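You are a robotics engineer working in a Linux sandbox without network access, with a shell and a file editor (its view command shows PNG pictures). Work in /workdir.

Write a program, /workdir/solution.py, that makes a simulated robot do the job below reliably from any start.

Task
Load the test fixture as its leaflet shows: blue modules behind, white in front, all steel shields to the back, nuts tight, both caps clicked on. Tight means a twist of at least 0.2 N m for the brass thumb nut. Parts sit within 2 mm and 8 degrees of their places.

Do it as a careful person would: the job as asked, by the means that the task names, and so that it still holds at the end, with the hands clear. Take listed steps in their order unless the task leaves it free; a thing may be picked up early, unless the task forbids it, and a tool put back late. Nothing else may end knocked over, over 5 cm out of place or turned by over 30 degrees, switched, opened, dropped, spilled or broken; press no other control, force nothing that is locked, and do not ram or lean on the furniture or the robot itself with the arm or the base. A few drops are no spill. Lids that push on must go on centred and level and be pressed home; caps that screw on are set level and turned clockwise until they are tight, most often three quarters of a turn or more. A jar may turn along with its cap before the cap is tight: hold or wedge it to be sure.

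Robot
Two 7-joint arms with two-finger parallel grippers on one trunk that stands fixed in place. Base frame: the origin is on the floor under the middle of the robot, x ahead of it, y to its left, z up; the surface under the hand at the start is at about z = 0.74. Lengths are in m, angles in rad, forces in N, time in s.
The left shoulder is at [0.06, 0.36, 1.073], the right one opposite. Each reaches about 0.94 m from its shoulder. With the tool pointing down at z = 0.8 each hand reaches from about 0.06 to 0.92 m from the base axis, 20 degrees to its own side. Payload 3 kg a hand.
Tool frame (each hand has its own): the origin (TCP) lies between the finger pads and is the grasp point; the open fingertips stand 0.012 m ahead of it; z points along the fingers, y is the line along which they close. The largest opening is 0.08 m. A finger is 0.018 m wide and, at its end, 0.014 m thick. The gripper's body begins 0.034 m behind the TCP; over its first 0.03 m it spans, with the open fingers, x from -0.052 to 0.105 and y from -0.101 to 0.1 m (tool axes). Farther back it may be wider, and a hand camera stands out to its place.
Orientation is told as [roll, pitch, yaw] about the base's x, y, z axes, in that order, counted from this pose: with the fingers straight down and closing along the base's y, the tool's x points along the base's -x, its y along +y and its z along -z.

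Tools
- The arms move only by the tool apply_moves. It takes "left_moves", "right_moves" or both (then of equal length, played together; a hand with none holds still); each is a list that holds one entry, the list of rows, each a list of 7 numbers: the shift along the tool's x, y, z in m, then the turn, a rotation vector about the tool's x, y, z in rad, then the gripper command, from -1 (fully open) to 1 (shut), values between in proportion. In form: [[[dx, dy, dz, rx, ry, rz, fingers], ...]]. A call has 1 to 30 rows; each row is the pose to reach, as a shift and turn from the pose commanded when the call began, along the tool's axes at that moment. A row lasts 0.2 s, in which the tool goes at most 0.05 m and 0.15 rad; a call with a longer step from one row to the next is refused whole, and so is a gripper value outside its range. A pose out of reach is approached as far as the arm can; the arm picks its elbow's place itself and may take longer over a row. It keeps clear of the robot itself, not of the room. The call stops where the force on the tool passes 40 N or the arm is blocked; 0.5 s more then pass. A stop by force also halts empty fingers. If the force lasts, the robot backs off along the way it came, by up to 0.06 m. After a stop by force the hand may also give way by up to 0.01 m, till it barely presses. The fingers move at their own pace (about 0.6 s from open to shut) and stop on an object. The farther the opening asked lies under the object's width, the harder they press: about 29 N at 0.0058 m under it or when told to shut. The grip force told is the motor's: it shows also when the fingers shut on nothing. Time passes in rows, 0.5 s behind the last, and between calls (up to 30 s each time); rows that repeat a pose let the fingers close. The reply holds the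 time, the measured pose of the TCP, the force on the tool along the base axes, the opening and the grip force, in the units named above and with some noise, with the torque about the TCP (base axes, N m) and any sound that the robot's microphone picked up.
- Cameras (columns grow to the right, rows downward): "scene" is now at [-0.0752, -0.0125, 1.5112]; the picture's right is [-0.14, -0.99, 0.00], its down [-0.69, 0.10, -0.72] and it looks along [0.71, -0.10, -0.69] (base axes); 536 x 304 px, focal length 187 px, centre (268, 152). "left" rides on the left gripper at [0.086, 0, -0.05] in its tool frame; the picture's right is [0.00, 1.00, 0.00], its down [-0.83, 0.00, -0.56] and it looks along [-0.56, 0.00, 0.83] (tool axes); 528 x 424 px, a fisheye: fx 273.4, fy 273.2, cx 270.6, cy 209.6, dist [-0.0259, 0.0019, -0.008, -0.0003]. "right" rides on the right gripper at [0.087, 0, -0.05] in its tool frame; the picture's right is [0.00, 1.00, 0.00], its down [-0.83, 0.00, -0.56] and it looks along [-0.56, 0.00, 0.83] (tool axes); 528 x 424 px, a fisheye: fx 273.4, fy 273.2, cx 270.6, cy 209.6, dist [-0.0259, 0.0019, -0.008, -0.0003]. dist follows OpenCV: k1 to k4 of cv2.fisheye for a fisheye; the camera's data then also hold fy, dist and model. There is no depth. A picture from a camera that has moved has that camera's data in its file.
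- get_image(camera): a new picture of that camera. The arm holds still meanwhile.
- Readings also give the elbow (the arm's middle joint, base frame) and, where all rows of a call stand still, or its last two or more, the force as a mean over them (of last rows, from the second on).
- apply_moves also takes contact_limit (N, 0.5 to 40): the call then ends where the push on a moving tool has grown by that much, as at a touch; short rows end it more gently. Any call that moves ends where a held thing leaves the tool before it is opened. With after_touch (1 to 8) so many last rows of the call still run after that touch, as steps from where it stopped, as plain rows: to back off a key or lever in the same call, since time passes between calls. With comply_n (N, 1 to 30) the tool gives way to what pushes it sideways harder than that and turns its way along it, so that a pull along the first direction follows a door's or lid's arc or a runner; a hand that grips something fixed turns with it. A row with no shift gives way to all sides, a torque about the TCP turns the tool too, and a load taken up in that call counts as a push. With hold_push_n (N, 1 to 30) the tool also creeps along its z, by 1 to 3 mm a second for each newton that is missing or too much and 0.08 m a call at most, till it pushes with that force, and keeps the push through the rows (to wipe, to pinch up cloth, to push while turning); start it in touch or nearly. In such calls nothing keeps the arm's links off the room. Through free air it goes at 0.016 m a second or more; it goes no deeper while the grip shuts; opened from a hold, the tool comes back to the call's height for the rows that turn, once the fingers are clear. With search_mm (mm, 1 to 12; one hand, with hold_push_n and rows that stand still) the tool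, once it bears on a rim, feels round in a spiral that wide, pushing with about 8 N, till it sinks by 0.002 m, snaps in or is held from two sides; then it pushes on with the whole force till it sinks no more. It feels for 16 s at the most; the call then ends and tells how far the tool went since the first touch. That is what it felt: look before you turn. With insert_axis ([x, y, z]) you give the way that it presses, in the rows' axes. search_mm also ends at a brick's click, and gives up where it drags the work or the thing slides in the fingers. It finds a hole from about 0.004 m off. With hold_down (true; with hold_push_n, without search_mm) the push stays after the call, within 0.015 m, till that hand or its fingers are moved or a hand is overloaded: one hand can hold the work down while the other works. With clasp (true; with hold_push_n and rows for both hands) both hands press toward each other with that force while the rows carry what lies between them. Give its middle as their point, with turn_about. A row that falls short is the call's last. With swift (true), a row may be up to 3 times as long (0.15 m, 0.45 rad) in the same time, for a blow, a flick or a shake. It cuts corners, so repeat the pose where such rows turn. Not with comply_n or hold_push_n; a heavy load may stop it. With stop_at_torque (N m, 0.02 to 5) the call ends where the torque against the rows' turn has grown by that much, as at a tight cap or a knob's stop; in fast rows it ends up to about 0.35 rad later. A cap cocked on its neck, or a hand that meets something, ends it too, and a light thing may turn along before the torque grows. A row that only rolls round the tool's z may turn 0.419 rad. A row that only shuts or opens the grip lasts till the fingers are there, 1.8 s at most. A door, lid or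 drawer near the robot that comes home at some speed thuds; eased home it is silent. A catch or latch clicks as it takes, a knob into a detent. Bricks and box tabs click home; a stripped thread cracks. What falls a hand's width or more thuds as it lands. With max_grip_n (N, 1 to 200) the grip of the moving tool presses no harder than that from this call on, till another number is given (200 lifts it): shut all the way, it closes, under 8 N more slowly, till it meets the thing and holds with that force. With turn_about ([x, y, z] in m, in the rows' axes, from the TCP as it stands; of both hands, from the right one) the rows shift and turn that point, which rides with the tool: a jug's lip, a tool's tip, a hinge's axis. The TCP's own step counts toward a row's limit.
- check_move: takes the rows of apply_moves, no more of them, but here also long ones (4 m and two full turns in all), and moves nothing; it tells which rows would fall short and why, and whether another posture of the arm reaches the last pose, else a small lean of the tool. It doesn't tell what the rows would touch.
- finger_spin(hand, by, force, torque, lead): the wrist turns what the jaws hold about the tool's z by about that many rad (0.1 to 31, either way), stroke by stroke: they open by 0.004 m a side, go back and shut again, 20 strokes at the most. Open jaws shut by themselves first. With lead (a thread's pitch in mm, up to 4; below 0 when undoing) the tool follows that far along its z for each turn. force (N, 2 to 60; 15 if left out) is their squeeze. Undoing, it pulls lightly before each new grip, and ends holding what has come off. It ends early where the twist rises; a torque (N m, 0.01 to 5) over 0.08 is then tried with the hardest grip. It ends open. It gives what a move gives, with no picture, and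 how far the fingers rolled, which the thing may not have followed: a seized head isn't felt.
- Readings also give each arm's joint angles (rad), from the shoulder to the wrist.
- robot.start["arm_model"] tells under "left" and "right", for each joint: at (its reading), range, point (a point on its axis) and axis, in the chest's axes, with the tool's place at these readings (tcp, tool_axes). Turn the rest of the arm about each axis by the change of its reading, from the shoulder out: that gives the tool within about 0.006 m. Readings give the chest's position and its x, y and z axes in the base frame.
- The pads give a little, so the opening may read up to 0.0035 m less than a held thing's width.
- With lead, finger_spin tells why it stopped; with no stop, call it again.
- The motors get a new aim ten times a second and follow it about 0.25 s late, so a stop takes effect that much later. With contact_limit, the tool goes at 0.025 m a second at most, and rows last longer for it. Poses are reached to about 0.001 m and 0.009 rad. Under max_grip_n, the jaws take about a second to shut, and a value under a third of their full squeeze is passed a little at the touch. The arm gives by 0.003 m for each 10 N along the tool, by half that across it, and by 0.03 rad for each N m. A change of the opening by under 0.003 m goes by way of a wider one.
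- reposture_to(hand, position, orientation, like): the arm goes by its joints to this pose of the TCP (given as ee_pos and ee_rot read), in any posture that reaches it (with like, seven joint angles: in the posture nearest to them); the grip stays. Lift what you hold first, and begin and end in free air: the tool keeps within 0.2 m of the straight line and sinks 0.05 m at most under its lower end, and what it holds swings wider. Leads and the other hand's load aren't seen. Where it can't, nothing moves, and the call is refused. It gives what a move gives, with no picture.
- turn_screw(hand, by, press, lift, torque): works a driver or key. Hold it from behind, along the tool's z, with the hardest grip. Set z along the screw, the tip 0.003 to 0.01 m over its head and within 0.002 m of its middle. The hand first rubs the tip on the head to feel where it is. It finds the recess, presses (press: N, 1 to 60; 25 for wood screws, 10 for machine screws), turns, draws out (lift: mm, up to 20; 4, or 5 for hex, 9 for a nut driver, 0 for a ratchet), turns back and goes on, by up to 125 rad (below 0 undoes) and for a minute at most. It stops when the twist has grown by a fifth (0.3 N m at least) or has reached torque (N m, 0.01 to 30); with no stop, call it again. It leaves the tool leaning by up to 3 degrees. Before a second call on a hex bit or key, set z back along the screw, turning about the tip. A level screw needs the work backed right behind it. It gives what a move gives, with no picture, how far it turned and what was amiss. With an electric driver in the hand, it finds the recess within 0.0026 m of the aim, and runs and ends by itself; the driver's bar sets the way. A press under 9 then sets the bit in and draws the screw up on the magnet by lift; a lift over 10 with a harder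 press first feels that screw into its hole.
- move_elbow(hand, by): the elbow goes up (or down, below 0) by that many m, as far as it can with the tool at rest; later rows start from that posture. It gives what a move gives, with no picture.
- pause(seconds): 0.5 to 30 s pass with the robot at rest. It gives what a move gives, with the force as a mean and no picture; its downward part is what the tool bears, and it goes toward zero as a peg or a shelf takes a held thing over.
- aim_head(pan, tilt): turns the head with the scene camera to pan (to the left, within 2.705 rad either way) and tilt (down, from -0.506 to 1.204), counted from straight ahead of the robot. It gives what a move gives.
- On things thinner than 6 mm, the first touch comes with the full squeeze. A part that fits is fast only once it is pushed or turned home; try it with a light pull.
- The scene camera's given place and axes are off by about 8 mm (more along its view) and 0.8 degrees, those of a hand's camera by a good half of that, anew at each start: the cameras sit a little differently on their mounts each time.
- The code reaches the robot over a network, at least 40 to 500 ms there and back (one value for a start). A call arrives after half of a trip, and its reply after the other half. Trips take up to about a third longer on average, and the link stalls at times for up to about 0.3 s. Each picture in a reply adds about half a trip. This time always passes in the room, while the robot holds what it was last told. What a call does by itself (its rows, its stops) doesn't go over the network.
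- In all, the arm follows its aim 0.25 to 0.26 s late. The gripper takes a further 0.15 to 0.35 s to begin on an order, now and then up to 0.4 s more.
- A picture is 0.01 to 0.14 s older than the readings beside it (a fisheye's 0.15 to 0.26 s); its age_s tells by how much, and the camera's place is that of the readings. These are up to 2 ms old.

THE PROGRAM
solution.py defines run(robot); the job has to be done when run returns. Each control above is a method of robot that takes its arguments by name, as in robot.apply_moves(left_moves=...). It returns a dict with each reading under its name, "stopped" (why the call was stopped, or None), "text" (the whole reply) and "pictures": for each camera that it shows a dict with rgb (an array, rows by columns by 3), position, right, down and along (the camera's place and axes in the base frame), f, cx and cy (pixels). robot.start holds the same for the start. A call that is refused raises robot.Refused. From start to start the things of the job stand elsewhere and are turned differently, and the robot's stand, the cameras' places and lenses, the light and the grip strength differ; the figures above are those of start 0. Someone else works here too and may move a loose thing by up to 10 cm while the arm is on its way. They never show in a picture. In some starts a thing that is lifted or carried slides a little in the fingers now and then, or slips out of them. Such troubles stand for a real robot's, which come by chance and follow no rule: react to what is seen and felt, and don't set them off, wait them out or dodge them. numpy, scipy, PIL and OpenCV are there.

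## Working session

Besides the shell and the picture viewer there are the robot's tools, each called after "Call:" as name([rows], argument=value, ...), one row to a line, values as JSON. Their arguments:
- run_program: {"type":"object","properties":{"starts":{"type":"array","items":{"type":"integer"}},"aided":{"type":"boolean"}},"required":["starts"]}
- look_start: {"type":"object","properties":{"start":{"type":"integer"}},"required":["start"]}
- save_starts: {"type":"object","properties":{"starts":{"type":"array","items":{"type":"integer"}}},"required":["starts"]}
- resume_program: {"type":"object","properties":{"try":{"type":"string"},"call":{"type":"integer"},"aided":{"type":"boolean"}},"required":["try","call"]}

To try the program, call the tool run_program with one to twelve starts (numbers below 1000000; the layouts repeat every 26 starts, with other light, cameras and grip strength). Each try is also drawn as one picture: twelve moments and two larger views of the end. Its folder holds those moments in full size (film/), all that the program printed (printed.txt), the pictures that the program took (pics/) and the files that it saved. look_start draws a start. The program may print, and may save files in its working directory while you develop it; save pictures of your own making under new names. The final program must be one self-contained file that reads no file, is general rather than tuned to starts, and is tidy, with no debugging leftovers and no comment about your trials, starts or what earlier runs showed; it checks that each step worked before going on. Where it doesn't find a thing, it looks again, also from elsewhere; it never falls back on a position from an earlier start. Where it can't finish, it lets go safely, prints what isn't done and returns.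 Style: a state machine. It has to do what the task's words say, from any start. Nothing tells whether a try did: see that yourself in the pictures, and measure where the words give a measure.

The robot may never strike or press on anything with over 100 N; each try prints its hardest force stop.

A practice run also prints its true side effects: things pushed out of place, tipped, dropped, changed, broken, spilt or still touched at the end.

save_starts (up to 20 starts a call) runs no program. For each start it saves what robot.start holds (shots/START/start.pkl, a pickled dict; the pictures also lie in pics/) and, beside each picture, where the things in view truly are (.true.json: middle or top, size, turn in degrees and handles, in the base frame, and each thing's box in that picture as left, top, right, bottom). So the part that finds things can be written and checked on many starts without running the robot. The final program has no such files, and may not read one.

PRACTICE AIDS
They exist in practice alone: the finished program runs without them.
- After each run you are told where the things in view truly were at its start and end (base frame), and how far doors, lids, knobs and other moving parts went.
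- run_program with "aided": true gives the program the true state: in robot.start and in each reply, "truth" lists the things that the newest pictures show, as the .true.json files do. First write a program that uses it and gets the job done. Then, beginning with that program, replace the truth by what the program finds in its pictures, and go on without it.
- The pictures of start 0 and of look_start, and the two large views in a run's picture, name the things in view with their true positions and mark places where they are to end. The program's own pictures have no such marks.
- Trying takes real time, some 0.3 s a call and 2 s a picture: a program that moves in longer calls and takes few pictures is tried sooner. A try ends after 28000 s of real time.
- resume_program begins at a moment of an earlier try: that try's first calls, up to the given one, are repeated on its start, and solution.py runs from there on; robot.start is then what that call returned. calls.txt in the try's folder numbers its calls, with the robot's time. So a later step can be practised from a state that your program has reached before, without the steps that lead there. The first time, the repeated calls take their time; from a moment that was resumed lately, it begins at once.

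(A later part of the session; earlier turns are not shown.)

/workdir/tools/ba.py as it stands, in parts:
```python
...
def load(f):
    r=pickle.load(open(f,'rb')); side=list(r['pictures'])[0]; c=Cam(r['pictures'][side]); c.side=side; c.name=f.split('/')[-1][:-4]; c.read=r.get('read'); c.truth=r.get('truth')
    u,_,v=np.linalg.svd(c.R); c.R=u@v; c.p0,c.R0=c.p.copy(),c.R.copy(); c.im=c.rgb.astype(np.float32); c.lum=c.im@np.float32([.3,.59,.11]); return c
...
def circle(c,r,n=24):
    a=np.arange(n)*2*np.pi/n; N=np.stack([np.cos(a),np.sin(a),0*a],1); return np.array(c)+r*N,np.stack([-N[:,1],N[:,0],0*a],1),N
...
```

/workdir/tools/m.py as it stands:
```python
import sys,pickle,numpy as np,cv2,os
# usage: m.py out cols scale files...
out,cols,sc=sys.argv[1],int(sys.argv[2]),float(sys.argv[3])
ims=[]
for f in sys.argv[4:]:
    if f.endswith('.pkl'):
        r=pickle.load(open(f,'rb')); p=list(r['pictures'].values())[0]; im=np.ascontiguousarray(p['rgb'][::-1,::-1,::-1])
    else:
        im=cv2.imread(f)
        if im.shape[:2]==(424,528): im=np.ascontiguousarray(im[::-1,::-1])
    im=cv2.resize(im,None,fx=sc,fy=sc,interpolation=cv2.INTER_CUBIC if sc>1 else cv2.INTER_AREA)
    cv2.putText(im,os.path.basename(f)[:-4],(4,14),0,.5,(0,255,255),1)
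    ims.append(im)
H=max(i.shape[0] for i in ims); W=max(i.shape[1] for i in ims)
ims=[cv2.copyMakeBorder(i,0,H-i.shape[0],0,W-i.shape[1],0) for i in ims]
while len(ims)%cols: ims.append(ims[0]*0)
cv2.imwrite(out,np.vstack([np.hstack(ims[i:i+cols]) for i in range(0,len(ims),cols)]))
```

View /workdir/view/a.png

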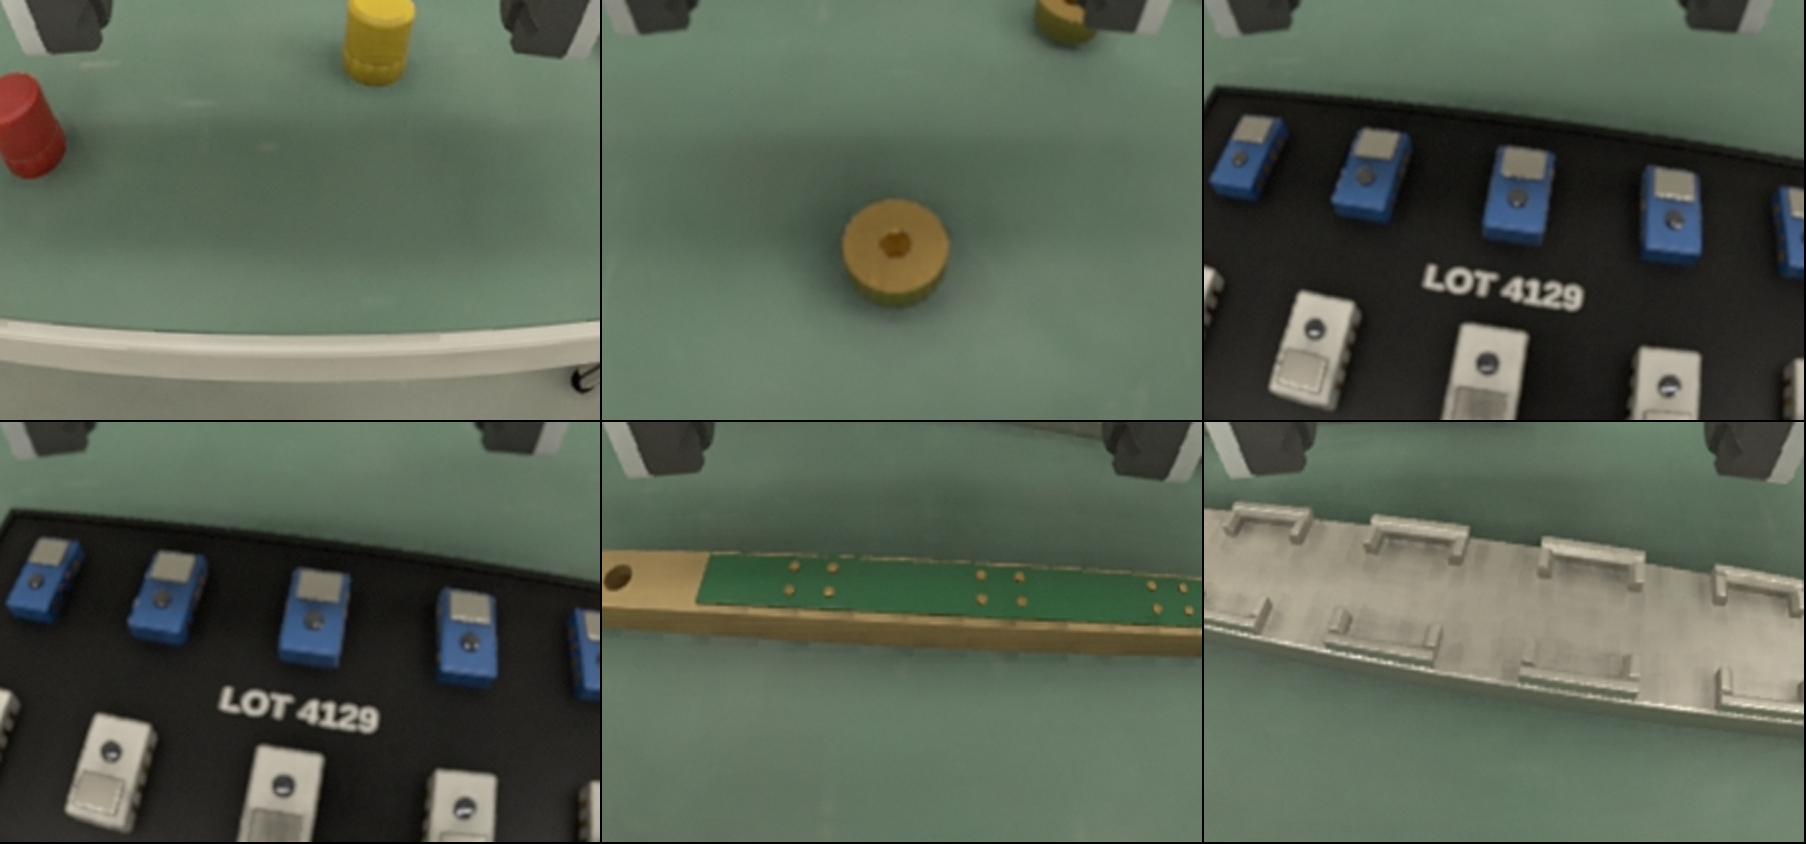

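```bash
cd /workdir; mkdir -p src; cat > src/0_head.py <<'E'
"""Loads the test fixture: two nest bars, ten modules, two contact bars, four nuts, two caps.

A state machine (class Job) finds the fixture and calibrates both hand cameras on it. Then it takes the
leaflet's steps in their order: look at a part, plan a grasp, pick, carry, set down, check. A part that one
grasp cannot bring home is set down on the table and taken anew. Lengths are in m and angles in rad.
"""
import itertools

import cv2
import numpy as np
from scipy import ndimage
from scipy.spatial.transform import Rotation

MM = 1e-3
DEG = np.pi / 180
X, Y, Z = np.eye(3)

TABLE_Z = .74
PLATE_HEIGHT = 14 * MM

# The fixture's own frame lies on the plate, midway between the terminals: x to the back, y to the left.
TERMINAL_Y = 55 * MM
FRONT_ROW, BACK_ROW = 44.5 * MM, 116.5 * MM
STUD_Y = 122 * MM
STUD_HEIGHT = 41 * MM
POCKETS_Y = np.arange(-2, 3) * 38 * MM


class Trouble(Exception):
    """A step went wrong in a way that a fresh look may put right."""


class CannotFinish(Exception):
    """The job cannot go on."""


# ------------------------------------------------------------------------------------------- geometry

def norm(v):
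    return np.linalg.norm(v, axis=-1)


def unit(v):
    return v / np.maximum(norm(v), 1e-12)[..., None]


def dot(a, b):
    return (a * b).sum(-1)


def wrap(angle):
    return (angle + np.pi) % (2 * np.pi) - np.pi


def pose(position=(0, 0, 0), turn=(0, 0, 0)):
    """4 x 4 pose from a position and a rotation vector."""
    T = np.eye(4)
    T[:3, :3] = Rotation.from_rotvec(turn).as_matrix()
    T[:3, 3] = position
    return T


def origin(T):
    return T[..., :3, 3]


def apply(T, points):
    return np.asarray(points) @ np.swapaxes(T[..., :3, :3], -1, -2) + (origin(T) if T.ndim == 2 else origin(T)[..., None, :])


def shifted(T, by):
    T = T.copy()
    T[..., :3, 3] += by
    return T


def nudged(T, motion):
    """T shifted by motion[:3] and turned about its own origin by motion[3:], both in base axes."""
    T = shifted(T, motion[:3])
    T[:3, :3] = Rotation.from_rotvec(motion[3:]).as_matrix() @ T[:3, :3]
    return T


def motion_between(A, B):
    """The motion that nudges A into B."""
    return np.r_[origin(B) - origin(A), Rotation.from_matrix(B[:3, :3] @ A[:3, :3].T).as_rotvec()]


def heading_of(v):
    return np.arctan2(v[..., 1], v[..., 0])


def tool_pose(position, heading=0., pitch=0., roll=0.):
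    """Fingers down with the camera facing along heading; pitch leans the fingertips that way."""
    return pose(position, heading * Z) @ pose(turn=-pitch * Y) @ pose(turn=roll * X) @ pose(turn=np.pi * Y)


def grid(*axes):
    return np.stack(np.meshgrid(*axes, indexing='ij'), -1)


def entry_into_boxes(eye, rays, low, high):
    """How many ray lengths from the eye each ray enters the first of some axis-aligned boxes."""
    inverse = 1 / np.where(abs(rays) < 1e-9, 1e-9, rays)[..., None, :]
    a, b = (low - eye) * inverse, (high - eye) * inverse
    near, far = np.minimum(a, b).max(-1), np.maximum(a, b).min(-1)
    return np.where((near < far) & (near > 0), near, np.inf).min(-1)


inv = np.linalg.inv

E
cat > src/1_arm.py <<'E'

# ------------------------------------------------------------------------------------------- the arms

class Link:
    """Calls the robot and keeps its newest readings and all that it heard."""

    def __init__(self, robot):
        self.robot = robot
        self.readings = robot.start
        self.sounds = []

    def call(self, control, **arguments):
        self.readings = getattr(self.robot, control)(**arguments)
        if self.readings.get('heard'):
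            self.sounds.append(str(self.readings['heard']))
        return self.readings


class Arm:
    ARM_LENGTH, HAND_LENGTH, WRIST_OFFSET = .7194, .207, .088
    TWIST_RANGE = 150 * DEG
    FULL_OPENING = .08
    CAMERA, GAZE = np.array([.087, 0, -.05]), np.array([-.563, 0, .826])

    def __init__(self, link, side):
        self.link, self.side = link, side
        self.sign = 1 if side == 'left' else -1
        self.shoulder = np.array([.06, .36 * self.sign, 1.073])
        self.home = tool_pose([.5, .56 * self.sign, 1.])
        self.mount = np.eye(4)                # the camera's true pose, counted from its stated one
        self.opening = self.FULL_OPENING
        self.aim, self.samples = self.pose, 0  # the commanded pose, and how many readings bear it out

    def read(self, name):
        return np.array(self.link.readings[f'{self.side}_{name}'], float)

    @property
    def pose(self):
        roll, pitch, yaw = self.read('ee_rot')
        return tool_pose(self.read('ee_pos'), yaw, -pitch, roll)

    @property
    def width(self):
        return float(self.read('width'))

    @property
    def force(self):
        return self.read('mean force' if f'{self.side}_mean force' in self.link.readings else 'wrist_force')

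    def slack(self, T):
        """How much farther than these poses the arm could stretch."""
        z = T[..., :3, 2]
        wrist = origin(T) - self.HAND_LENGTH * z - self.shoulder
        along = dot(wrist, z)
        return self.ARM_LENGTH - np.hypot(along, norm(wrist - along[..., None] * z) - self.WRIST_OFFSET)

    def wrist_axes(self, position, z):
        """The tool's x and y with the last joint in the middle of its range."""
        forearm = unit((position - self.HAND_LENGTH * z - self.shoulder) * [1, 1, 0]) - .3 * Z
        x = unit(dot(forearm, z)[..., None] * z - forearm)
        x = unit(x + self.sign * np.cross(z, x))
        return x, np.cross(z, x)

    def twist(self, T):
        """How far these poses take the last joint from the middle of its range."""
        x, y = self.wrist_axes(origin(T), T[..., :3, 2])
        return np.arctan2(dot(T[..., :3, 0], y), dot(T[..., :3, 0], x))

    def reaches(self, T, slack=5 * MM):
        outward = unit((origin(T) - self.shoulder) * [1, 1, 0])
        return (self.slack(T) > slack) & (abs(self.twist(T)) < self.TWIST_RANGE) & (dot(T[..., :3, 2], outward) > -.45)

    def way(self, start, goal, step=.04):
        """Poses on the straight line to the goal, the wrist turning the way round that its joint allows."""
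        twists = self.twist(start), self.twist(goal)
        lean = np.arccos(np.clip(start[:3, 2] @ goal[:3, 2], -1, 1))
        count = max(norm(origin(goal) - origin(start)) / step, (abs(twists[1] - twists[0]) + 1.3 * lean) / .1)
        poses = []
        for t in np.linspace(0, 1, int(count) + 2)[1:]:
            T = (1 - t) * start + t * goal
            z, twist = unit(T[:3, 2]), (1 - t) * twists[0] + t * twists[1]
            x, y = self.wrist_axes(origin(T), z)
            x = x * np.cos(twist) + y * np.sin(twist)
            T[:3, :3] = np.stack([x, np.cross(z, x), z], 1)
            poses.append(T)
        return poses

    def follow(self, poses, free=True, **options):
        """Moves through the poses; tells why it stopped early, or None. free: they end out of contact."""
        steps = [self.aim]
        for T in poses:
            last, motion = steps[-1], motion_between(steps[-1], T)
            count = int(max(norm(motion[:3]) / .047, norm(motion[3:]) / .142)) + 1
            steps += [nudged(last, motion * (i + 1) / count) for i in range(count)]
        for first in range(1, len(steps), 30):
            batch = steps[first:first + 30]
            fingers = 1 - 2 * self.opening / self.FULL_OPENING
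            rows = [[*motion_between(np.eye(4), inv(self.aim) @ T).tolist(), fingers] for T in batch]
            stopped = self.link.call('apply_moves', **{f'{self.side}_moves': [rows]}, **options)['stopped']
            self.aim = batch[-1]
            error = motion_between(self.aim, self.pose)
            if stopped or (free and (norm(error[:3]) > 4 * MM or norm(error[3:]) > .03)):
                self.aim, self.samples = self.pose, 0
                return stopped or 'fell short'
        if free:
            self.samples = min(self.samples + 1, 6)
            self.aim = nudged(self.aim, error / (self.samples + 1))
        return None

    def move(self, goal, step=.04, rest=0, **options):
        return self.follow(self.way(self.aim, goal, step) + [goal] * rest, **options)

    def grip(self, opening, **options):
        self.opening = float(np.clip(opening, 0, self.FULL_OPENING))
        self.follow([self.aim] * 2, free=False, **options)

    def viewpoint(self, target, distance, heading=0., pitch=0., roll=0.):
        """The tool pose from which the camera looks straight at the target."""
        T = tool_pose(target, heading, pitch, roll)
        return shifted(T, -T[:3, :3] @ (self.CAMERA + distance * self.GAZE))

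    def picture(self):
        return View(self.link.robot.get_image(camera=self.side)['pictures'][self.side], self)

E
cat > src/2_view.py <<'E'

# ------------------------------------------------------------------------------------------- pictures

class View:
    """One picture of a hand camera (a fisheye)."""

    def __init__(self, picture, arm):
        self.arm, self.tool = arm, arm.pose
        self.image = cv2.GaussianBlur(np.asarray(picture['rgb'], np.float32), (0, 0), .6)
        axes = np.stack([picture['right'], picture['down'], picture['along']], 1)
        self.stated = pose(picture['position'], Rotation.from_matrix(axes).as_rotvec())
        self.focus = np.array([picture['f'], picture['fy']])
        self.centre = np.array([picture['cx'], picture['cy']])
        self.lens = np.r_[np.array(picture['dist'])[::-1], 1]
        gap = arm.width / 2 / MM
        self.hand = np.array([[(-10, gap - .5, -8), (10, gap + 16, 13)], [(-10, -gap - 16, -8), (10, .5 - gap, 13)],
                              [(-12, gap + 5, -18), (12, gap + 24, -4)], [(-12, -gap - 24, -18), (12, -gap - 5, -4)],
                              [(-12, gap + 8, -40), (12, gap + 30, -16)], [(-12, -gap - 30, -40), (12, -gap - 8, -16)],
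                              [(-22, -105, -100), (22, 105, -32)]]) * MM

    @property
    def camera(self):
        return self.stated @ self.arm.mount

    @property
    def eye(self):
        return origin(self.camera)

    def project(self, points):
        q = apply(inv(self.camera), points)
        radius = np.maximum(np.hypot(q[..., 0], q[..., 1]), 1e-12)
        angle = np.minimum(np.arctan2(radius, q[..., 2]), 1.3)
        return q[..., :2] * (angle * np.polyval(self.lens, angle ** 2) / radius)[..., None] * self.focus + self.centre

    def frames(self, pixels):
        """Which pixels lie well inside the picture's lit circle."""
        size = np.array(self.image.shape[1::-1])
        return (pixels > 5).all(-1) & (pixels < size - 6).all(-1) & (norm((pixels - self.centre) / self.focus) < .98)

    def sees(self, points):
        """Which points are in the picture and not behind the camera's own hand."""
        to_tool = inv(self.tool)
        eye = apply(to_tool, self.eye)
        behind = entry_into_boxes(eye, apply(to_tool, points) - eye, self.hand[:, 0], self.hand[:, 1]) < 1
        return self.frames(self.project(points)) & ~behind

    def sample(self, pixels):
        """The colours at a two-dimensional array of pixels."""
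        return cv2.remap(self.image, pixels.astype(np.float32), None, cv2.INTER_LINEAR, borderMode=cv2.BORDER_REPLICATE)

E
cat > tools/devwrap.py <<'E'


# ---- development wrapper
import pickle as _pk, sys as _sys, time as _time
class _Rec:
    def __init__(s, robot):
        s._r = robot; s.Refused = robot.Refused; s._f = open('replies.pkl', 'wb'); s.n = 0
        s.start = robot.start if 'left_ee_pos' in robot.start else robot.pause(seconds=.5)
        _pk.dump(('start', {}, dict(s.start)), s._f); s.last = s.start
    def __getattr__(s, name):
        def f(**kw):
            r = getattr(s._r, name)(**kw); s.n += 1; s.last = r
            _pk.dump((name, kw, dict(r)), s._f); s._f.flush(); return r
        return f
_run = run
def run(robot):
    global REC
    REC = _Rec(robot); out = _sys.stdout; _sys.stdout = open('log.txt', 'w', buffering=1)
    try: _run(REC)
    finally: print('cpu', round(_time.process_time()), 'calls', REC.n); _sys.stdout = out
E
cat src/[012]*.py > solution.py; cat >> solution.py <<'E'
def run(robot):
    link = Link(robot); L, R = Arm(link, 'left'), Arm(link, 'right')
    c = np.array([.745, -.0505, .754])
    def shot(a, T):
        s = a.move(T, rest=1); a.picture()
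        print(a.side, origin(T).round(3), s, 'slack %.3f twist %.2f' % (a.slack(T), a.twist(T)), a.read('joint angles'))
    L.move(L.home)
    for a in (R, L):
        g = a.sign
        for x, y in ((.66, .36), (.80, .34), (.78, .1), (.66, .08)):
            shot(a, tool_pose([x, g * y - .03, .96]))
        for d, h, p, r in ((.17, 0, 22, 0), (.15, 45, 0, 0), (.16, -45, 25, 0), (.16, -100, 15, 0), (.14, -170, 0, 0), (.14, -170, -25, 0), (.13, -5, 0, 0)):
            shot(a, a.viewpoint(c, d, g * h * DEG, p * DEG, r * DEG))
        a.move(a.home)
E
cat tools/devwrap.py >> solution.py
```

```text
(no output)
```

Call:
run_program(starts=[0], aided=true)

```text
start 0: the program ran to its end; ended at 90 s after 49 calls; force stops 0; side effects: none; picture: runs/021_start0/film.png
truly, at the start (base frame, m): nest bar middle [0.898, -0.289, 0.749], turned -91.0 degrees; contact bar middle [0.728, -0.381, 0.746], turned -93.0 degrees; blue sensor module middle [0.86, 0.316, 0.748], turned -99.0 degrees; blue sensor module middle [0.854, 0.275, 0.748], turned -99.0 degrees; blue sensor module middle [0.847, 0.235, 0.748], turned -99.0 degrees; blue sensor module middle [0.84, 0.195, 0.748], turned -99.0 degrees; blue sensor module middle [0.834, 0.154, 0.748], turned -99.0 degrees; nest bar middle [0.81, -0.393, 0.749], turned -100.0 degrees; contact bar middle [0.639, -0.344, 0.746], turned -96.0 degrees; white sensor module middle [0.809, 0.324, 0.748], turned 81.0 degrees; white sensor module middle [0.802, 0.284, 0.748], turned 81.0 degrees; white sensor module middle [0.796, 0.244, 0.748], turned 81.0 degrees; white sensor module middle [0.789, 0.203, 0.748], turned 81.0 degrees; white sensor module middle [0.782, 0.163, 0.748], turned 81.0 degrees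; brass thumb nut middle [0.618, 0.29, 0.747], turned -90.0 degrees; brass thumb nut middle [0.591, 0.151, 0.747], turned -123.0 degrees
truly, at the end (base frame, m): nest bar middle [0.898, -0.289, 0.749], turned -91.0 degrees; contact bar middle [0.728, -0.381, 0.746], turned -93.0 degrees; blue sensor module middle [0.86, 0.316, 0.748], turned -99.0 degrees; blue sensor module middle [0.854, 0.275, 0.748], turned -99.0 degrees; blue sensor module middle [0.847, 0.235, 0.748], turned -99.0 degrees; blue sensor module middle [0.84, 0.195, 0.748], turned -99.0 degrees; blue sensor module middle [0.834, 0.154, 0.748], turned -99.0 degrees; nest bar middle [0.81, -0.393, 0.749], turned -100.0 degrees; contact bar middle [0.639, -0.344, 0.746], turned -96.0 degrees; white sensor module middle [0.809, 0.324, 0.748], turned 81.0 degrees; white sensor module middle [0.802, 0.284, 0.748], turned 81.0 degrees; white sensor module middle [0.796, 0.244, 0.748], turned 81.0 degrees; white sensor module middle [0.789, 0.203, 0.748], turned 81.0 degrees; white sensor module middle [0.782, 0.163, 0.748], turned 81.0 degrees; brass thumb nut middle [0.591, 0.151, 0.747], turned -123.0 degrees; brass thumb nut middle [0.716, 0.227, 0.747], turned -66.0 degrees
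```

```bash
cd /workdir; d=runs/$(ls runs | tail -1); echo $d; cut -c1-160 $d/log.txt; python3 tools/m.py view/a.png 6 .55 $(ls $d/pics/*t.png | tail -22 | head -12)
```

```text
runs/021_start0
right [ 0.66 -0.39  0.96] None slack 0.198 twist 0.74 [-0.019  0.284 -0.031  1.993  0.012  0.864 -0.056]
right [ 0.8  -0.37  0.96] None slack 0.061 twist 0.77 [ 0.002  0.719 -0.017  1.29   0.012  1.133 -0.017]
right [ 0.78 -0.13  0.96] None slack 0.045 twist 1.09 [ 0.288  0.777  0.033  1.192 -0.026  1.173  0.323]
right [ 0.66 -0.11  0.96] None slack 0.150 twist 1.18 [ 0.344  0.415  0.058  1.792 -0.03   0.932  0.414]
right [ 0.703 -0.05   0.835] None slack 0.153 twist 1.39 [ 0.571  0.712 -0.133  1.787 -0.29   0.319  0.745]
right [ 0.747 -0.052  0.828] None slack 0.054 twist 1.99 [ 0.473  0.942 -0.077  1.251  0.077  0.955  1.168]
right [ 0.718 -0.077  0.827] None slack 0.157 twist 0.25 [ 0.035  0.773  0.368  1.815 -0.199  0.209 -0.34 ]
right [ 0.749 -0.074  0.833] None slack 0.070 twist -0.72 [-0.108  1.014  0.63   1.349 -0.337  0.885 -1.276]
right [ 0.737 -0.049  0.82 ] None slack 0.061 twist -1.75 [-0.014  1.065  0.66   1.267 -0.677  1.03  -2.232]
right [ 0.71  -0.044  0.81 ] None slack 0.140 twist -1.50 [ 0.087  0.848  0.431  1.653 -1.141  0.571 -1.688]
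right [ 0.759 -0.049  0.811] None slack 0.040 twist 1.12 [ 0.258  1.047  0.253  1.133 -0.264  0.993  0.447]
left [0.66 0.33 0.96] None slack 0.198 twist -0.84 [ 0.077  0.283 -0.033  1.997  0.009  0.864  0.04 ]
left [0.8  0.31 0.96] None slack 0.059 twist -0.85 [ 0.084  0.716 -0.021  1.3    0.014  1.127  0.061]
left [0.78 0.07 0.96] None slack 0.025 twist -1.17 [ 0.368  0.887  0.026  1.005 -0.024  1.251  0.391]
left [0.66 0.05 0.96] None slack 0.125 twist -1.26 [ 0.436  0.489  0.049  1.681 -0.031  0.967  0.497]
left [ 0.703 -0.05   0.835] None slack 0.100 twist -1.53 [ 0.686  0.841 -0.124  1.532 -0.279  0.475  0.852]
left [ 0.747 -0.049  0.828] None slack 0.007 twist -2.11 [ 0.565  1.223 -0.068  0.735  0.066  1.185  1.306]
left [ 0.718 -0.024  0.827] None slack 0.115 twist -0.42 [ 0.253  0.871  0.295  1.606 -0.223  0.281 -0.187]
left [ 0.749 -0.027  0.833] None slack 0.031 twist 0.60 [ 0.129  1.145  0.576  1.058 -0.316  0.972 -1.196]
left [ 0.737 -0.052  0.82 ] None slack 0.013 twist 1.64 [ 0.283  1.258  0.583  0.815 -0.592  1.197 -2.241]
left [ 0.71  -0.057  0.81 ] None slack 0.085 twist 1.37 [ 0.335  0.969  0.349  1.389 -0.969  0.677 -1.742]
left [ 0.759 -0.052  0.811] fell short slack -0.006 twist -1.23 [ 0.487  1.415  0.195  0.435 -0.216  1.286  0.391]
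cpu 1 calls 49
```

View /workdir/view/a.png

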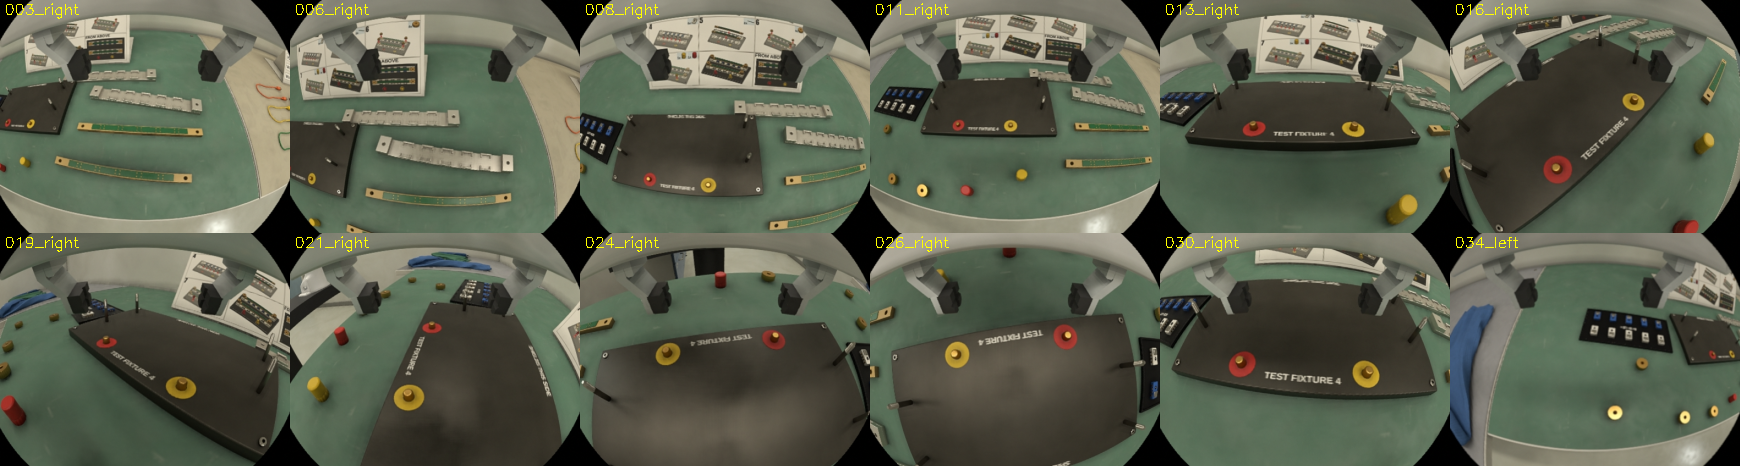

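Call:
run_program(starts=[7,16,22,5,10], aided=true)

```text
start 7: the program ran to its end; ended at 88 s after 49 calls; force stops 0; side effects: none; picture: runs/022_start7/film.png
truly, at the start (base frame, m): nest bar middle [0.934, -0.345, 0.749], turned -67.0 degrees; contact bar middle [0.729, -0.358, 0.746], turned -94.0 degrees; blue sensor module middle [0.829, 0.343, 0.748], turned -91.0 degrees; blue sensor module middle [0.828, 0.302, 0.748], turned -91.0 degrees; blue sensor module middle [0.827, 0.261, 0.748], turned -91.0 degrees; blue sensor module middle [0.826, 0.22, 0.748], turned -91.0 degrees; blue sensor module middle [0.825, 0.179, 0.748], turned -91.0 degrees; nest bar middle [0.787, -0.361, 0.749], turned -89.0 degrees; contact bar middle [0.673, -0.321, 0.746], turned -94.0 degrees; white sensor module middle [0.777, 0.344, 0.748], turned 89.0 degrees; white sensor module middle [0.776, 0.303, 0.748], turned 89.0 degrees; white sensor module middle [0.775, 0.262, 0.748], turned 89.0 degrees; white sensor module middle [0.774, 0.221, 0.748], turned 89.0 degrees; white sensor module middle [0.773, 0.18, 0.748], turned 89.0 degrees; brass thumb nut middle [0.633, 0.25, 0.747], turned -114.0 degrees; brass thumb nut middle [0.645, 0.298, 0.747], turned -80.0 degrees
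truly, at the end (base frame, m): nest bar middle [0.934, -0.345, 0.749], turned -67.0 degrees; contact bar middle [0.729, -0.358, 0.746], turned -94.0 degrees; blue sensor module middle [0.829, 0.343, 0.748], turned -91.0 degrees; blue sensor module middle [0.828, 0.302, 0.748], turned -91.0 degrees; blue sensor module middle [0.827, 0.261, 0.748], turned -91.0 degrees; blue sensor module middle [0.826, 0.22, 0.748], turned -91.0 degrees; blue sensor module middle [0.825, 0.179, 0.748], turned -91.0 degrees; nest bar middle [0.787, -0.361, 0.749], turned -89.0 degrees; contact bar middle [0.673, -0.321, 0.746], turned -94.0 degrees; white sensor module middle [0.777, 0.344, 0.748], turned 89.0 degrees; white sensor module middle [0.776, 0.303, 0.748], turned 89.0 degrees; white sensor module middle [0.775, 0.262, 0.748], turned 89.0 degrees; white sensor module middle [0.774, 0.221, 0.748], turned 89.0 degrees; white sensor module middle [0.773, 0.18, 0.748], turned 89.0 degrees; brass thumb nut middle [0.633, 0.25, 0.747], turned -114.0 degrees; brass thumb nut middle [0.645, 0.298, 0.747], turned -80.0 degrees

start 16: the program ran to its end; ended at 87 s after 49 calls; force stops 0; side effects: none; picture: runs/022_start16/film.png
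truly, at the start (base frame, m): nest bar middle [0.944, -0.362, 0.749], turned -87.0 degrees; contact bar middle [0.744, -0.365, 0.746], turned -80.0 degrees; blue sensor module middle [0.821, 0.336, 0.748], turned -72.0 degrees; blue sensor module middle [0.834, 0.297, 0.748], turned -72.0 degrees; blue sensor module middle [0.846, 0.258, 0.748], turned -72.0 degrees; blue sensor module middle [0.859, 0.219, 0.748], turned -72.0 degrees; blue sensor module middle [0.872, 0.18, 0.748], turned -72.0 degrees; nest bar middle [0.844, -0.373, 0.749], turned -101.0 degrees; contact bar middle [0.611, -0.28, 0.746], turned -84.0 degrees; white sensor module middle [0.772, 0.32, 0.748], turned 108.0 degrees; white sensor module middle [0.784, 0.281, 0.748], turned 108.0 degrees; white sensor module middle [0.797, 0.242, 0.748], turned 108.0 degrees; white sensor module middle [0.81, 0.203, 0.748], turned 108.0 degrees; white sensor module middle [0.822, 0.164, 0.748], turned 108.0 degrees; brass thumb nut middle [0.615, 0.227, 0.747], turned -55.0 degrees; brass thumb nut middle [0.701, 0.313, 0.747], turned -84.0 degrees
truly, at the end (base frame, m): nest bar middle [0.944, -0.362, 0.749], turned -87.0 degrees; contact bar middle [0.744, -0.365, 0.746], turned -80.0 degrees; blue sensor module middle [0.821, 0.336, 0.748], turned -72.0 degrees; blue sensor module middle [0.834, 0.297, 0.748], turned -72.0 degrees; blue sensor module middle [0.846, 0.258, 0.748], turned -72.0 degrees; blue sensor module middle [0.859, 0.219, 0.748], turned -72.0 degrees; blue sensor module middle [0.872, 0.18, 0.748], turned -72.0 degrees; nest bar middle [0.844, -0.373, 0.749], turned -101.0 degrees; contact bar middle [0.611, -0.28, 0.746], turned -84.0 degrees; white sensor module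 middle [0.772, 0.32, 0.748], turned 108.0 degrees; white sensor module middle [0.784, 0.281, 0.748], turned 108.0 degrees; white sensor module middle [0.797, 0.242, 0.748], turned 108.0 degrees; white sensor module middle [0.81, 0.203, 0.748], turned 108.0 degrees; white sensor module middle [0.822, 0.164, 0.748], turned 108.0 degrees; brass thumb nut middle [0.615, 0.227, 0.747], turned -55.0 degrees; brass thumb nut middle [0.701, 0.313, 0.747], turned -84.0 degrees

start 22: the program ran to its end; ended at 108 s after 49 calls; force stops 0; side effects: none; picture: runs/022_start22/film.png
truly, at the start (base frame, m): nest bar middle [0.93, -0.381, 0.749], turned -73.0 degrees; contact bar middle [0.634, -0.341, 0.746], turned -93.0 degrees; blue sensor module middle [0.836, 0.321, 0.748], turned -92.0 degrees; blue sensor module middle [0.835, 0.28, 0.748], turned -92.0 degrees; blue sensor module middle [0.833, 0.239, 0.748], turned -92.0 degrees; blue sensor module middle [0.832, 0.198, 0.748], turned -92.0 degrees; blue sensor module middle [0.83, 0.157, 0.748], turned -92.0 degrees; nest bar middle [0.815, -0.365, 0.749], turned -90.0 degrees; contact bar middle [0.714, -0.365, 0.746], turned -108.0 degrees; white sensor module middle [0.785, 0.323, 0.748], turned 88.0 degrees; white sensor module middle [0.783, 0.282, 0.748], turned 88.0 degrees; white sensor module middle [0.781, 0.241, 0.748], turned 88.0 degrees; white sensor module middle [0.78, 0.2, 0.748], turned 88.0 degrees; white sensor module middle [0.778, 0.159, 0.748], turned 88.0 degrees; brass thumb nut middle [0.601, 0.283, 0.747], turned -89.0 degrees; brass thumb nut middle [0.703, 0.254, 0.747], turned -125.0 degrees
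truly, at the end (base frame, m): nest bar middle [0.93, -0.381, 0.749], turned -73.0 degrees; contact bar middle [0.634, -0.341, 0.746], turned -93.0 degrees; blue sensor module middle [0.836, 0.321, 0.748], turned -92.0 degrees; blue sensor module middle [0.835, 0.28, 0.748], turned -92.0 degrees; blue sensor module middle [0.833, 0.239, 0.748], turned -92.0 degrees; blue sensor module middle [0.832, 0.198, 0.748], turned -92.0 degrees; blue sensor module middle [0.83, 0.157, 0.748], turned -92.0 degrees; nest bar middle [0.815, -0.365, 0.749], turned -90.0 degrees; contact bar middle [0.714, -0.365, 0.746], turned -108.0 degrees; white sensor module middle [0.785, 0.323, 0.748], turned 88.0 degrees; white sensor module middle [0.783, 0.282, 0.748], turned 88.0 degrees; white sensor module middle [0.781, 0.241, 0.748], turned 88.0 degrees; white sensor module middle [0.78, 0.2, 0.748], turned 88.0 degrees; white sensor module middle [0.778, 0.159, 0.748], turned 88.0 degrees; brass thumb nut middle [0.703, 0.254, 0.747], turned -125.0 degrees; brass thumb nut middle [0.641, 0.124, 0.747], turned -53.0 degrees

start 5: the program ran to its end; ended at 87 s after 49 calls; force stops 0; side effects: none; picture: runs/022_start5/film.png
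truly, at the start (base frame, m): nest bar middle [0.882, -0.387, 0.749], turned -90.0 degrees; contact bar middle [0.636, -0.316, 0.746], turned -93.0 degrees; blue sensor module middle [0.866, 0.347, 0.748], turned -107.0 degrees; blue sensor module middle [0.854, 0.308, 0.748], turned -107.0 degrees; blue sensor module middle [0.842, 0.269, 0.748], turned -107.0 degrees; blue sensor module middle [0.83, 0.229, 0.748], turned -107.0 degrees; blue sensor module middle [0.818, 0.19, 0.748], turned -107.0 degrees; nest bar middle [0.804, -0.394, 0.749], turned -81.0 degrees; contact bar middle [0.682, -0.303, 0.746], turned -90.0 degrees; white sensor module middle [0.817, 0.362, 0.748], turned 73.0 degrees; white sensor module middle [0.805, 0.323, 0.748], turned 73.0 degrees; white sensor module middle [0.793, 0.284, 0.748], turned 73.0 degrees; white sensor module middle [0.781, 0.245, 0.748], turned 73.0 degrees; white sensor module middle [0.768, 0.205, 0.748], turned 73.0 degrees; brass thumb nut middle [0.594, 0.321, 0.747], turned -107.0 degrees; brass thumb nut middle [0.669, 0.252, 0.747], turned -124.0 degrees
truly, at the end (base frame, m): nest bar middle [0.882, -0.387, 0.749], turned -90.0 degrees; contact bar middle [0.636, -0.316, 0.746], turned -93.0 degrees; blue sensor module middle [0.866, 0.347, 0.748], turned -107.0 degrees; blue sensor module middle [0.854, 0.308, 0.748], turned -107.0 degrees; blue sensor module middle [0.842, 0.269, 0.748], turned -107.0 degrees; blue sensor module middle [0.83, 0.229, 0.748], turned -107.0 degrees; blue sensor module middle [0.818, 0.19, 0.748], turned -107.0 degrees; nest bar middle [0.804, -0.394, 0.749], turned -81.0 degrees; contact bar middle [0.682, -0.303, 0.746], turned -90.0 degrees; white sensor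 module middle [0.817, 0.362, 0.748], turned 73.0 degrees; white sensor module middle [0.805, 0.323, 0.748], turned 73.0 degrees; white sensor module middle [0.793, 0.284, 0.748], turned 73.0 degrees; white sensor module middle [0.781, 0.245, 0.748], turned 73.0 degrees; white sensor module middle [0.768, 0.205, 0.748], turned 73.0 degrees; brass thumb nut middle [0.594, 0.321, 0.747], turned -107.0 degrees; brass thumb nut middle [0.669, 0.252, 0.747], turned -124.0 degrees

start 10: the program ran to its end; ended at 94 s after 49 calls; force stops 0; side effects: none; picture: runs/022_start10/film.png
truly, at the start (base frame, m): nest bar middle [0.936, -0.371, 0.749], turned -107.0 degrees; contact bar middle [0.728, -0.395, 0.746], turned -85.0 degrees; blue sensor module middle [0.844, 0.306, 0.748], turned -98.0 degrees; blue sensor module middle [0.839, 0.266, 0.748], turned -98.0 degrees; blue sensor module middle [0.833, 0.225, 0.748], turned -98.0 degrees; blue sensor module middle [0.828, 0.184, 0.748], turned -98.0 degrees; blue sensor module middle [0.822, 0.144, 0.748], turned -98.0 degrees; nest bar middle [0.819, -0.388, 0.749], turned -91.0 degrees; contact bar middle [0.626, -0.378, 0.746], turned -75.0 degrees; white sensor module middle [0.793, 0.313, 0.748], turned 82.0 degrees; white sensor module middle [0.787, 0.273, 0.748], turned 82.0 degrees; white sensor module middle [0.782, 0.232, 0.748], turned 82.0 degrees; white sensor module middle [0.776, 0.191, 0.748], turned 82.0 degrees; white sensor module middle [0.771, 0.151, 0.748], turned 82.0 degrees; brass thumb nut middle [0.688, 0.319, 0.747], turned -96.0 degrees; brass thumb nut middle [0.644, 0.142, 0.747], turned -84.0 degrees
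truly, at the end (base frame, m): nest bar middle [0.936, -0.371, 0.749], turned -107.0 degrees; contact bar middle [0.728, -0.395, 0.746], turned -85.0 degrees; blue sensor module middle [0.844, 0.306, 0.748], turned -98.0 degrees; blue sensor module middle [0.839, 0.266, 0.748], turned -98.0 degrees; blue sensor module middle [0.833, 0.225, 0.748], turned -98.0 degrees; blue sensor module middle [0.828, 0.184, 0.748], turned -98.0 degrees; blue sensor module middle [0.822, 0.144, 0.748], turned -98.0 degrees; nest bar middle [0.819, -0.388, 0.749], turned -91.0 degrees; contact bar middle [0.626, -0.378, 0.746], turned -75.0 degrees; white sensor module middle [0.793, 0.313, 0.748], turned 82.0 degrees; white sensor module middle [0.787, 0.273, 0.748], turned 82.0 degrees; white sensor module middle [0.782, 0.232, 0.748], turned 82.0 degrees; white sensor module middle [0.776, 0.191, 0.748], turned 82.0 degrees; white sensor module middle [0.771, 0.151, 0.748], turned 82.0 degrees; brass thumb nut middle [0.688, 0.319, 0.747], turned -96.0 degrees; brass thumb nut middle [0.644, 0.142, 0.747], turned -84.0 degrees
```

```bash
cd /workdir; cat > tools/dev.py <<'E'
import glob,pickle,sys,os,time
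for _f in sorted(glob.glob('/workdir/src/[0-9]*.py')): exec(compile(open(_f).read(),_f,'exec'))
np.set_printoptions(precision=2,suppress=True,linewidth=200)
def replies(d):
    if not os.path.isdir(d): d=sorted(glob.glob('/workdir/runs/%s*'%d))[-1] if not os.path.isdir('/workdir/runs/'+d) else '/workdir/runs/'+d
    f=open(d+'/replies.pkl','rb'); out=[]
    while True:
        try: out.append(pickle.load(f))
        except Exception: return out
class Dummy: pass
def views_of(d):
    R=replies(d); rb=Dummy(); rb.start=R[0][2]; link=Link(rb); arms={s:Arm(link,s) for s in('left','right')}; V=[]
    for i,(n,kw,r) in enumerate(R):
        if n=='get_image':
            v=View(r['pictures'][kw['camera']],arms[kw['camera']]); v.truth=r.get('truth'); v.n=i; v.raw=r['pictures'][kw['camera']]['rgb']; V.append(v)
        elif n!='check_move': link.readings=r
    return V,arms
def save(f,ims,cols):
    ims=[np.clip(i,0,255).astype(np.uint8) for i in ims]; ims=[np.dstack([i]*3) if i.ndim==2 else i for i in ims]
    H=max(i.shape[0] for i in ims); W=max(i.shape[1] for i in ims)
    ims=[cv2.copyMakeBorder(np.ascontiguousarray(i),0,H-i.shape[0]+2,0,W-i.shape[1]+2,0) for i in ims]
    while len(ims)%cols: ims.append(ims[0]*0)
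    cv2.imwrite(f,np.vstack([np.hstack(ims[i:i+cols]) for i in range(0,len(ims),cols)])[...,::-1])
def crop(v,centre,half=50,sc=3,pts=(),text='',halfy=None):
    halfy=halfy or half; c=v.project(np.asarray(centre)); M=np.array([[-sc,0,sc*(half+c[0])],[0,-sc,sc*(halfy+c[1])]],float)
    im=cv2.warpAffine(np.asarray(v.raw),M,(int(2*half*sc),int(2*halfy*sc)),flags=cv2.INTER_CUBIC); im=(255*(im/255.)**.75).astype(np.uint8)
    for P,col in zip(pts,[(255,0,255),(0,255,255),(255,255,0),(255,0,0)]*9):
        for u in v.project(P)@M[:,:2].T+M[:,2]: cv2.circle(im,(int(round(u[0])),int(round(u[1]))),1,col,-1)
    cv2.putText(im,text,(3,12),0,.42,(255,255,0)); return im
E
python3 - <<'E'
exec(open('tools/dev.py').read())
ims=[]
for d in ['021_start0','022_start7','022_start16','022_start22','022_start5','022_start10']:
    V,A=views_of(d); S=V[:4]+V[11:15]
    G=grid(np.arange(1.1,.5,-.002),np.arange(.62,-.7,-.002),[.745])[:,:,0]
    acc=0;W=1e-9
    for v in S:
        w=v.sees(G)*(unit(v.eye-G)[...,2])**12; acc=acc+v.sample(v.project(G))*w[...,None]; W=W+w
    ims.append(acc/W[...,None])
save('view/a.png',ims,3)
E
```

```text
(no output)
```

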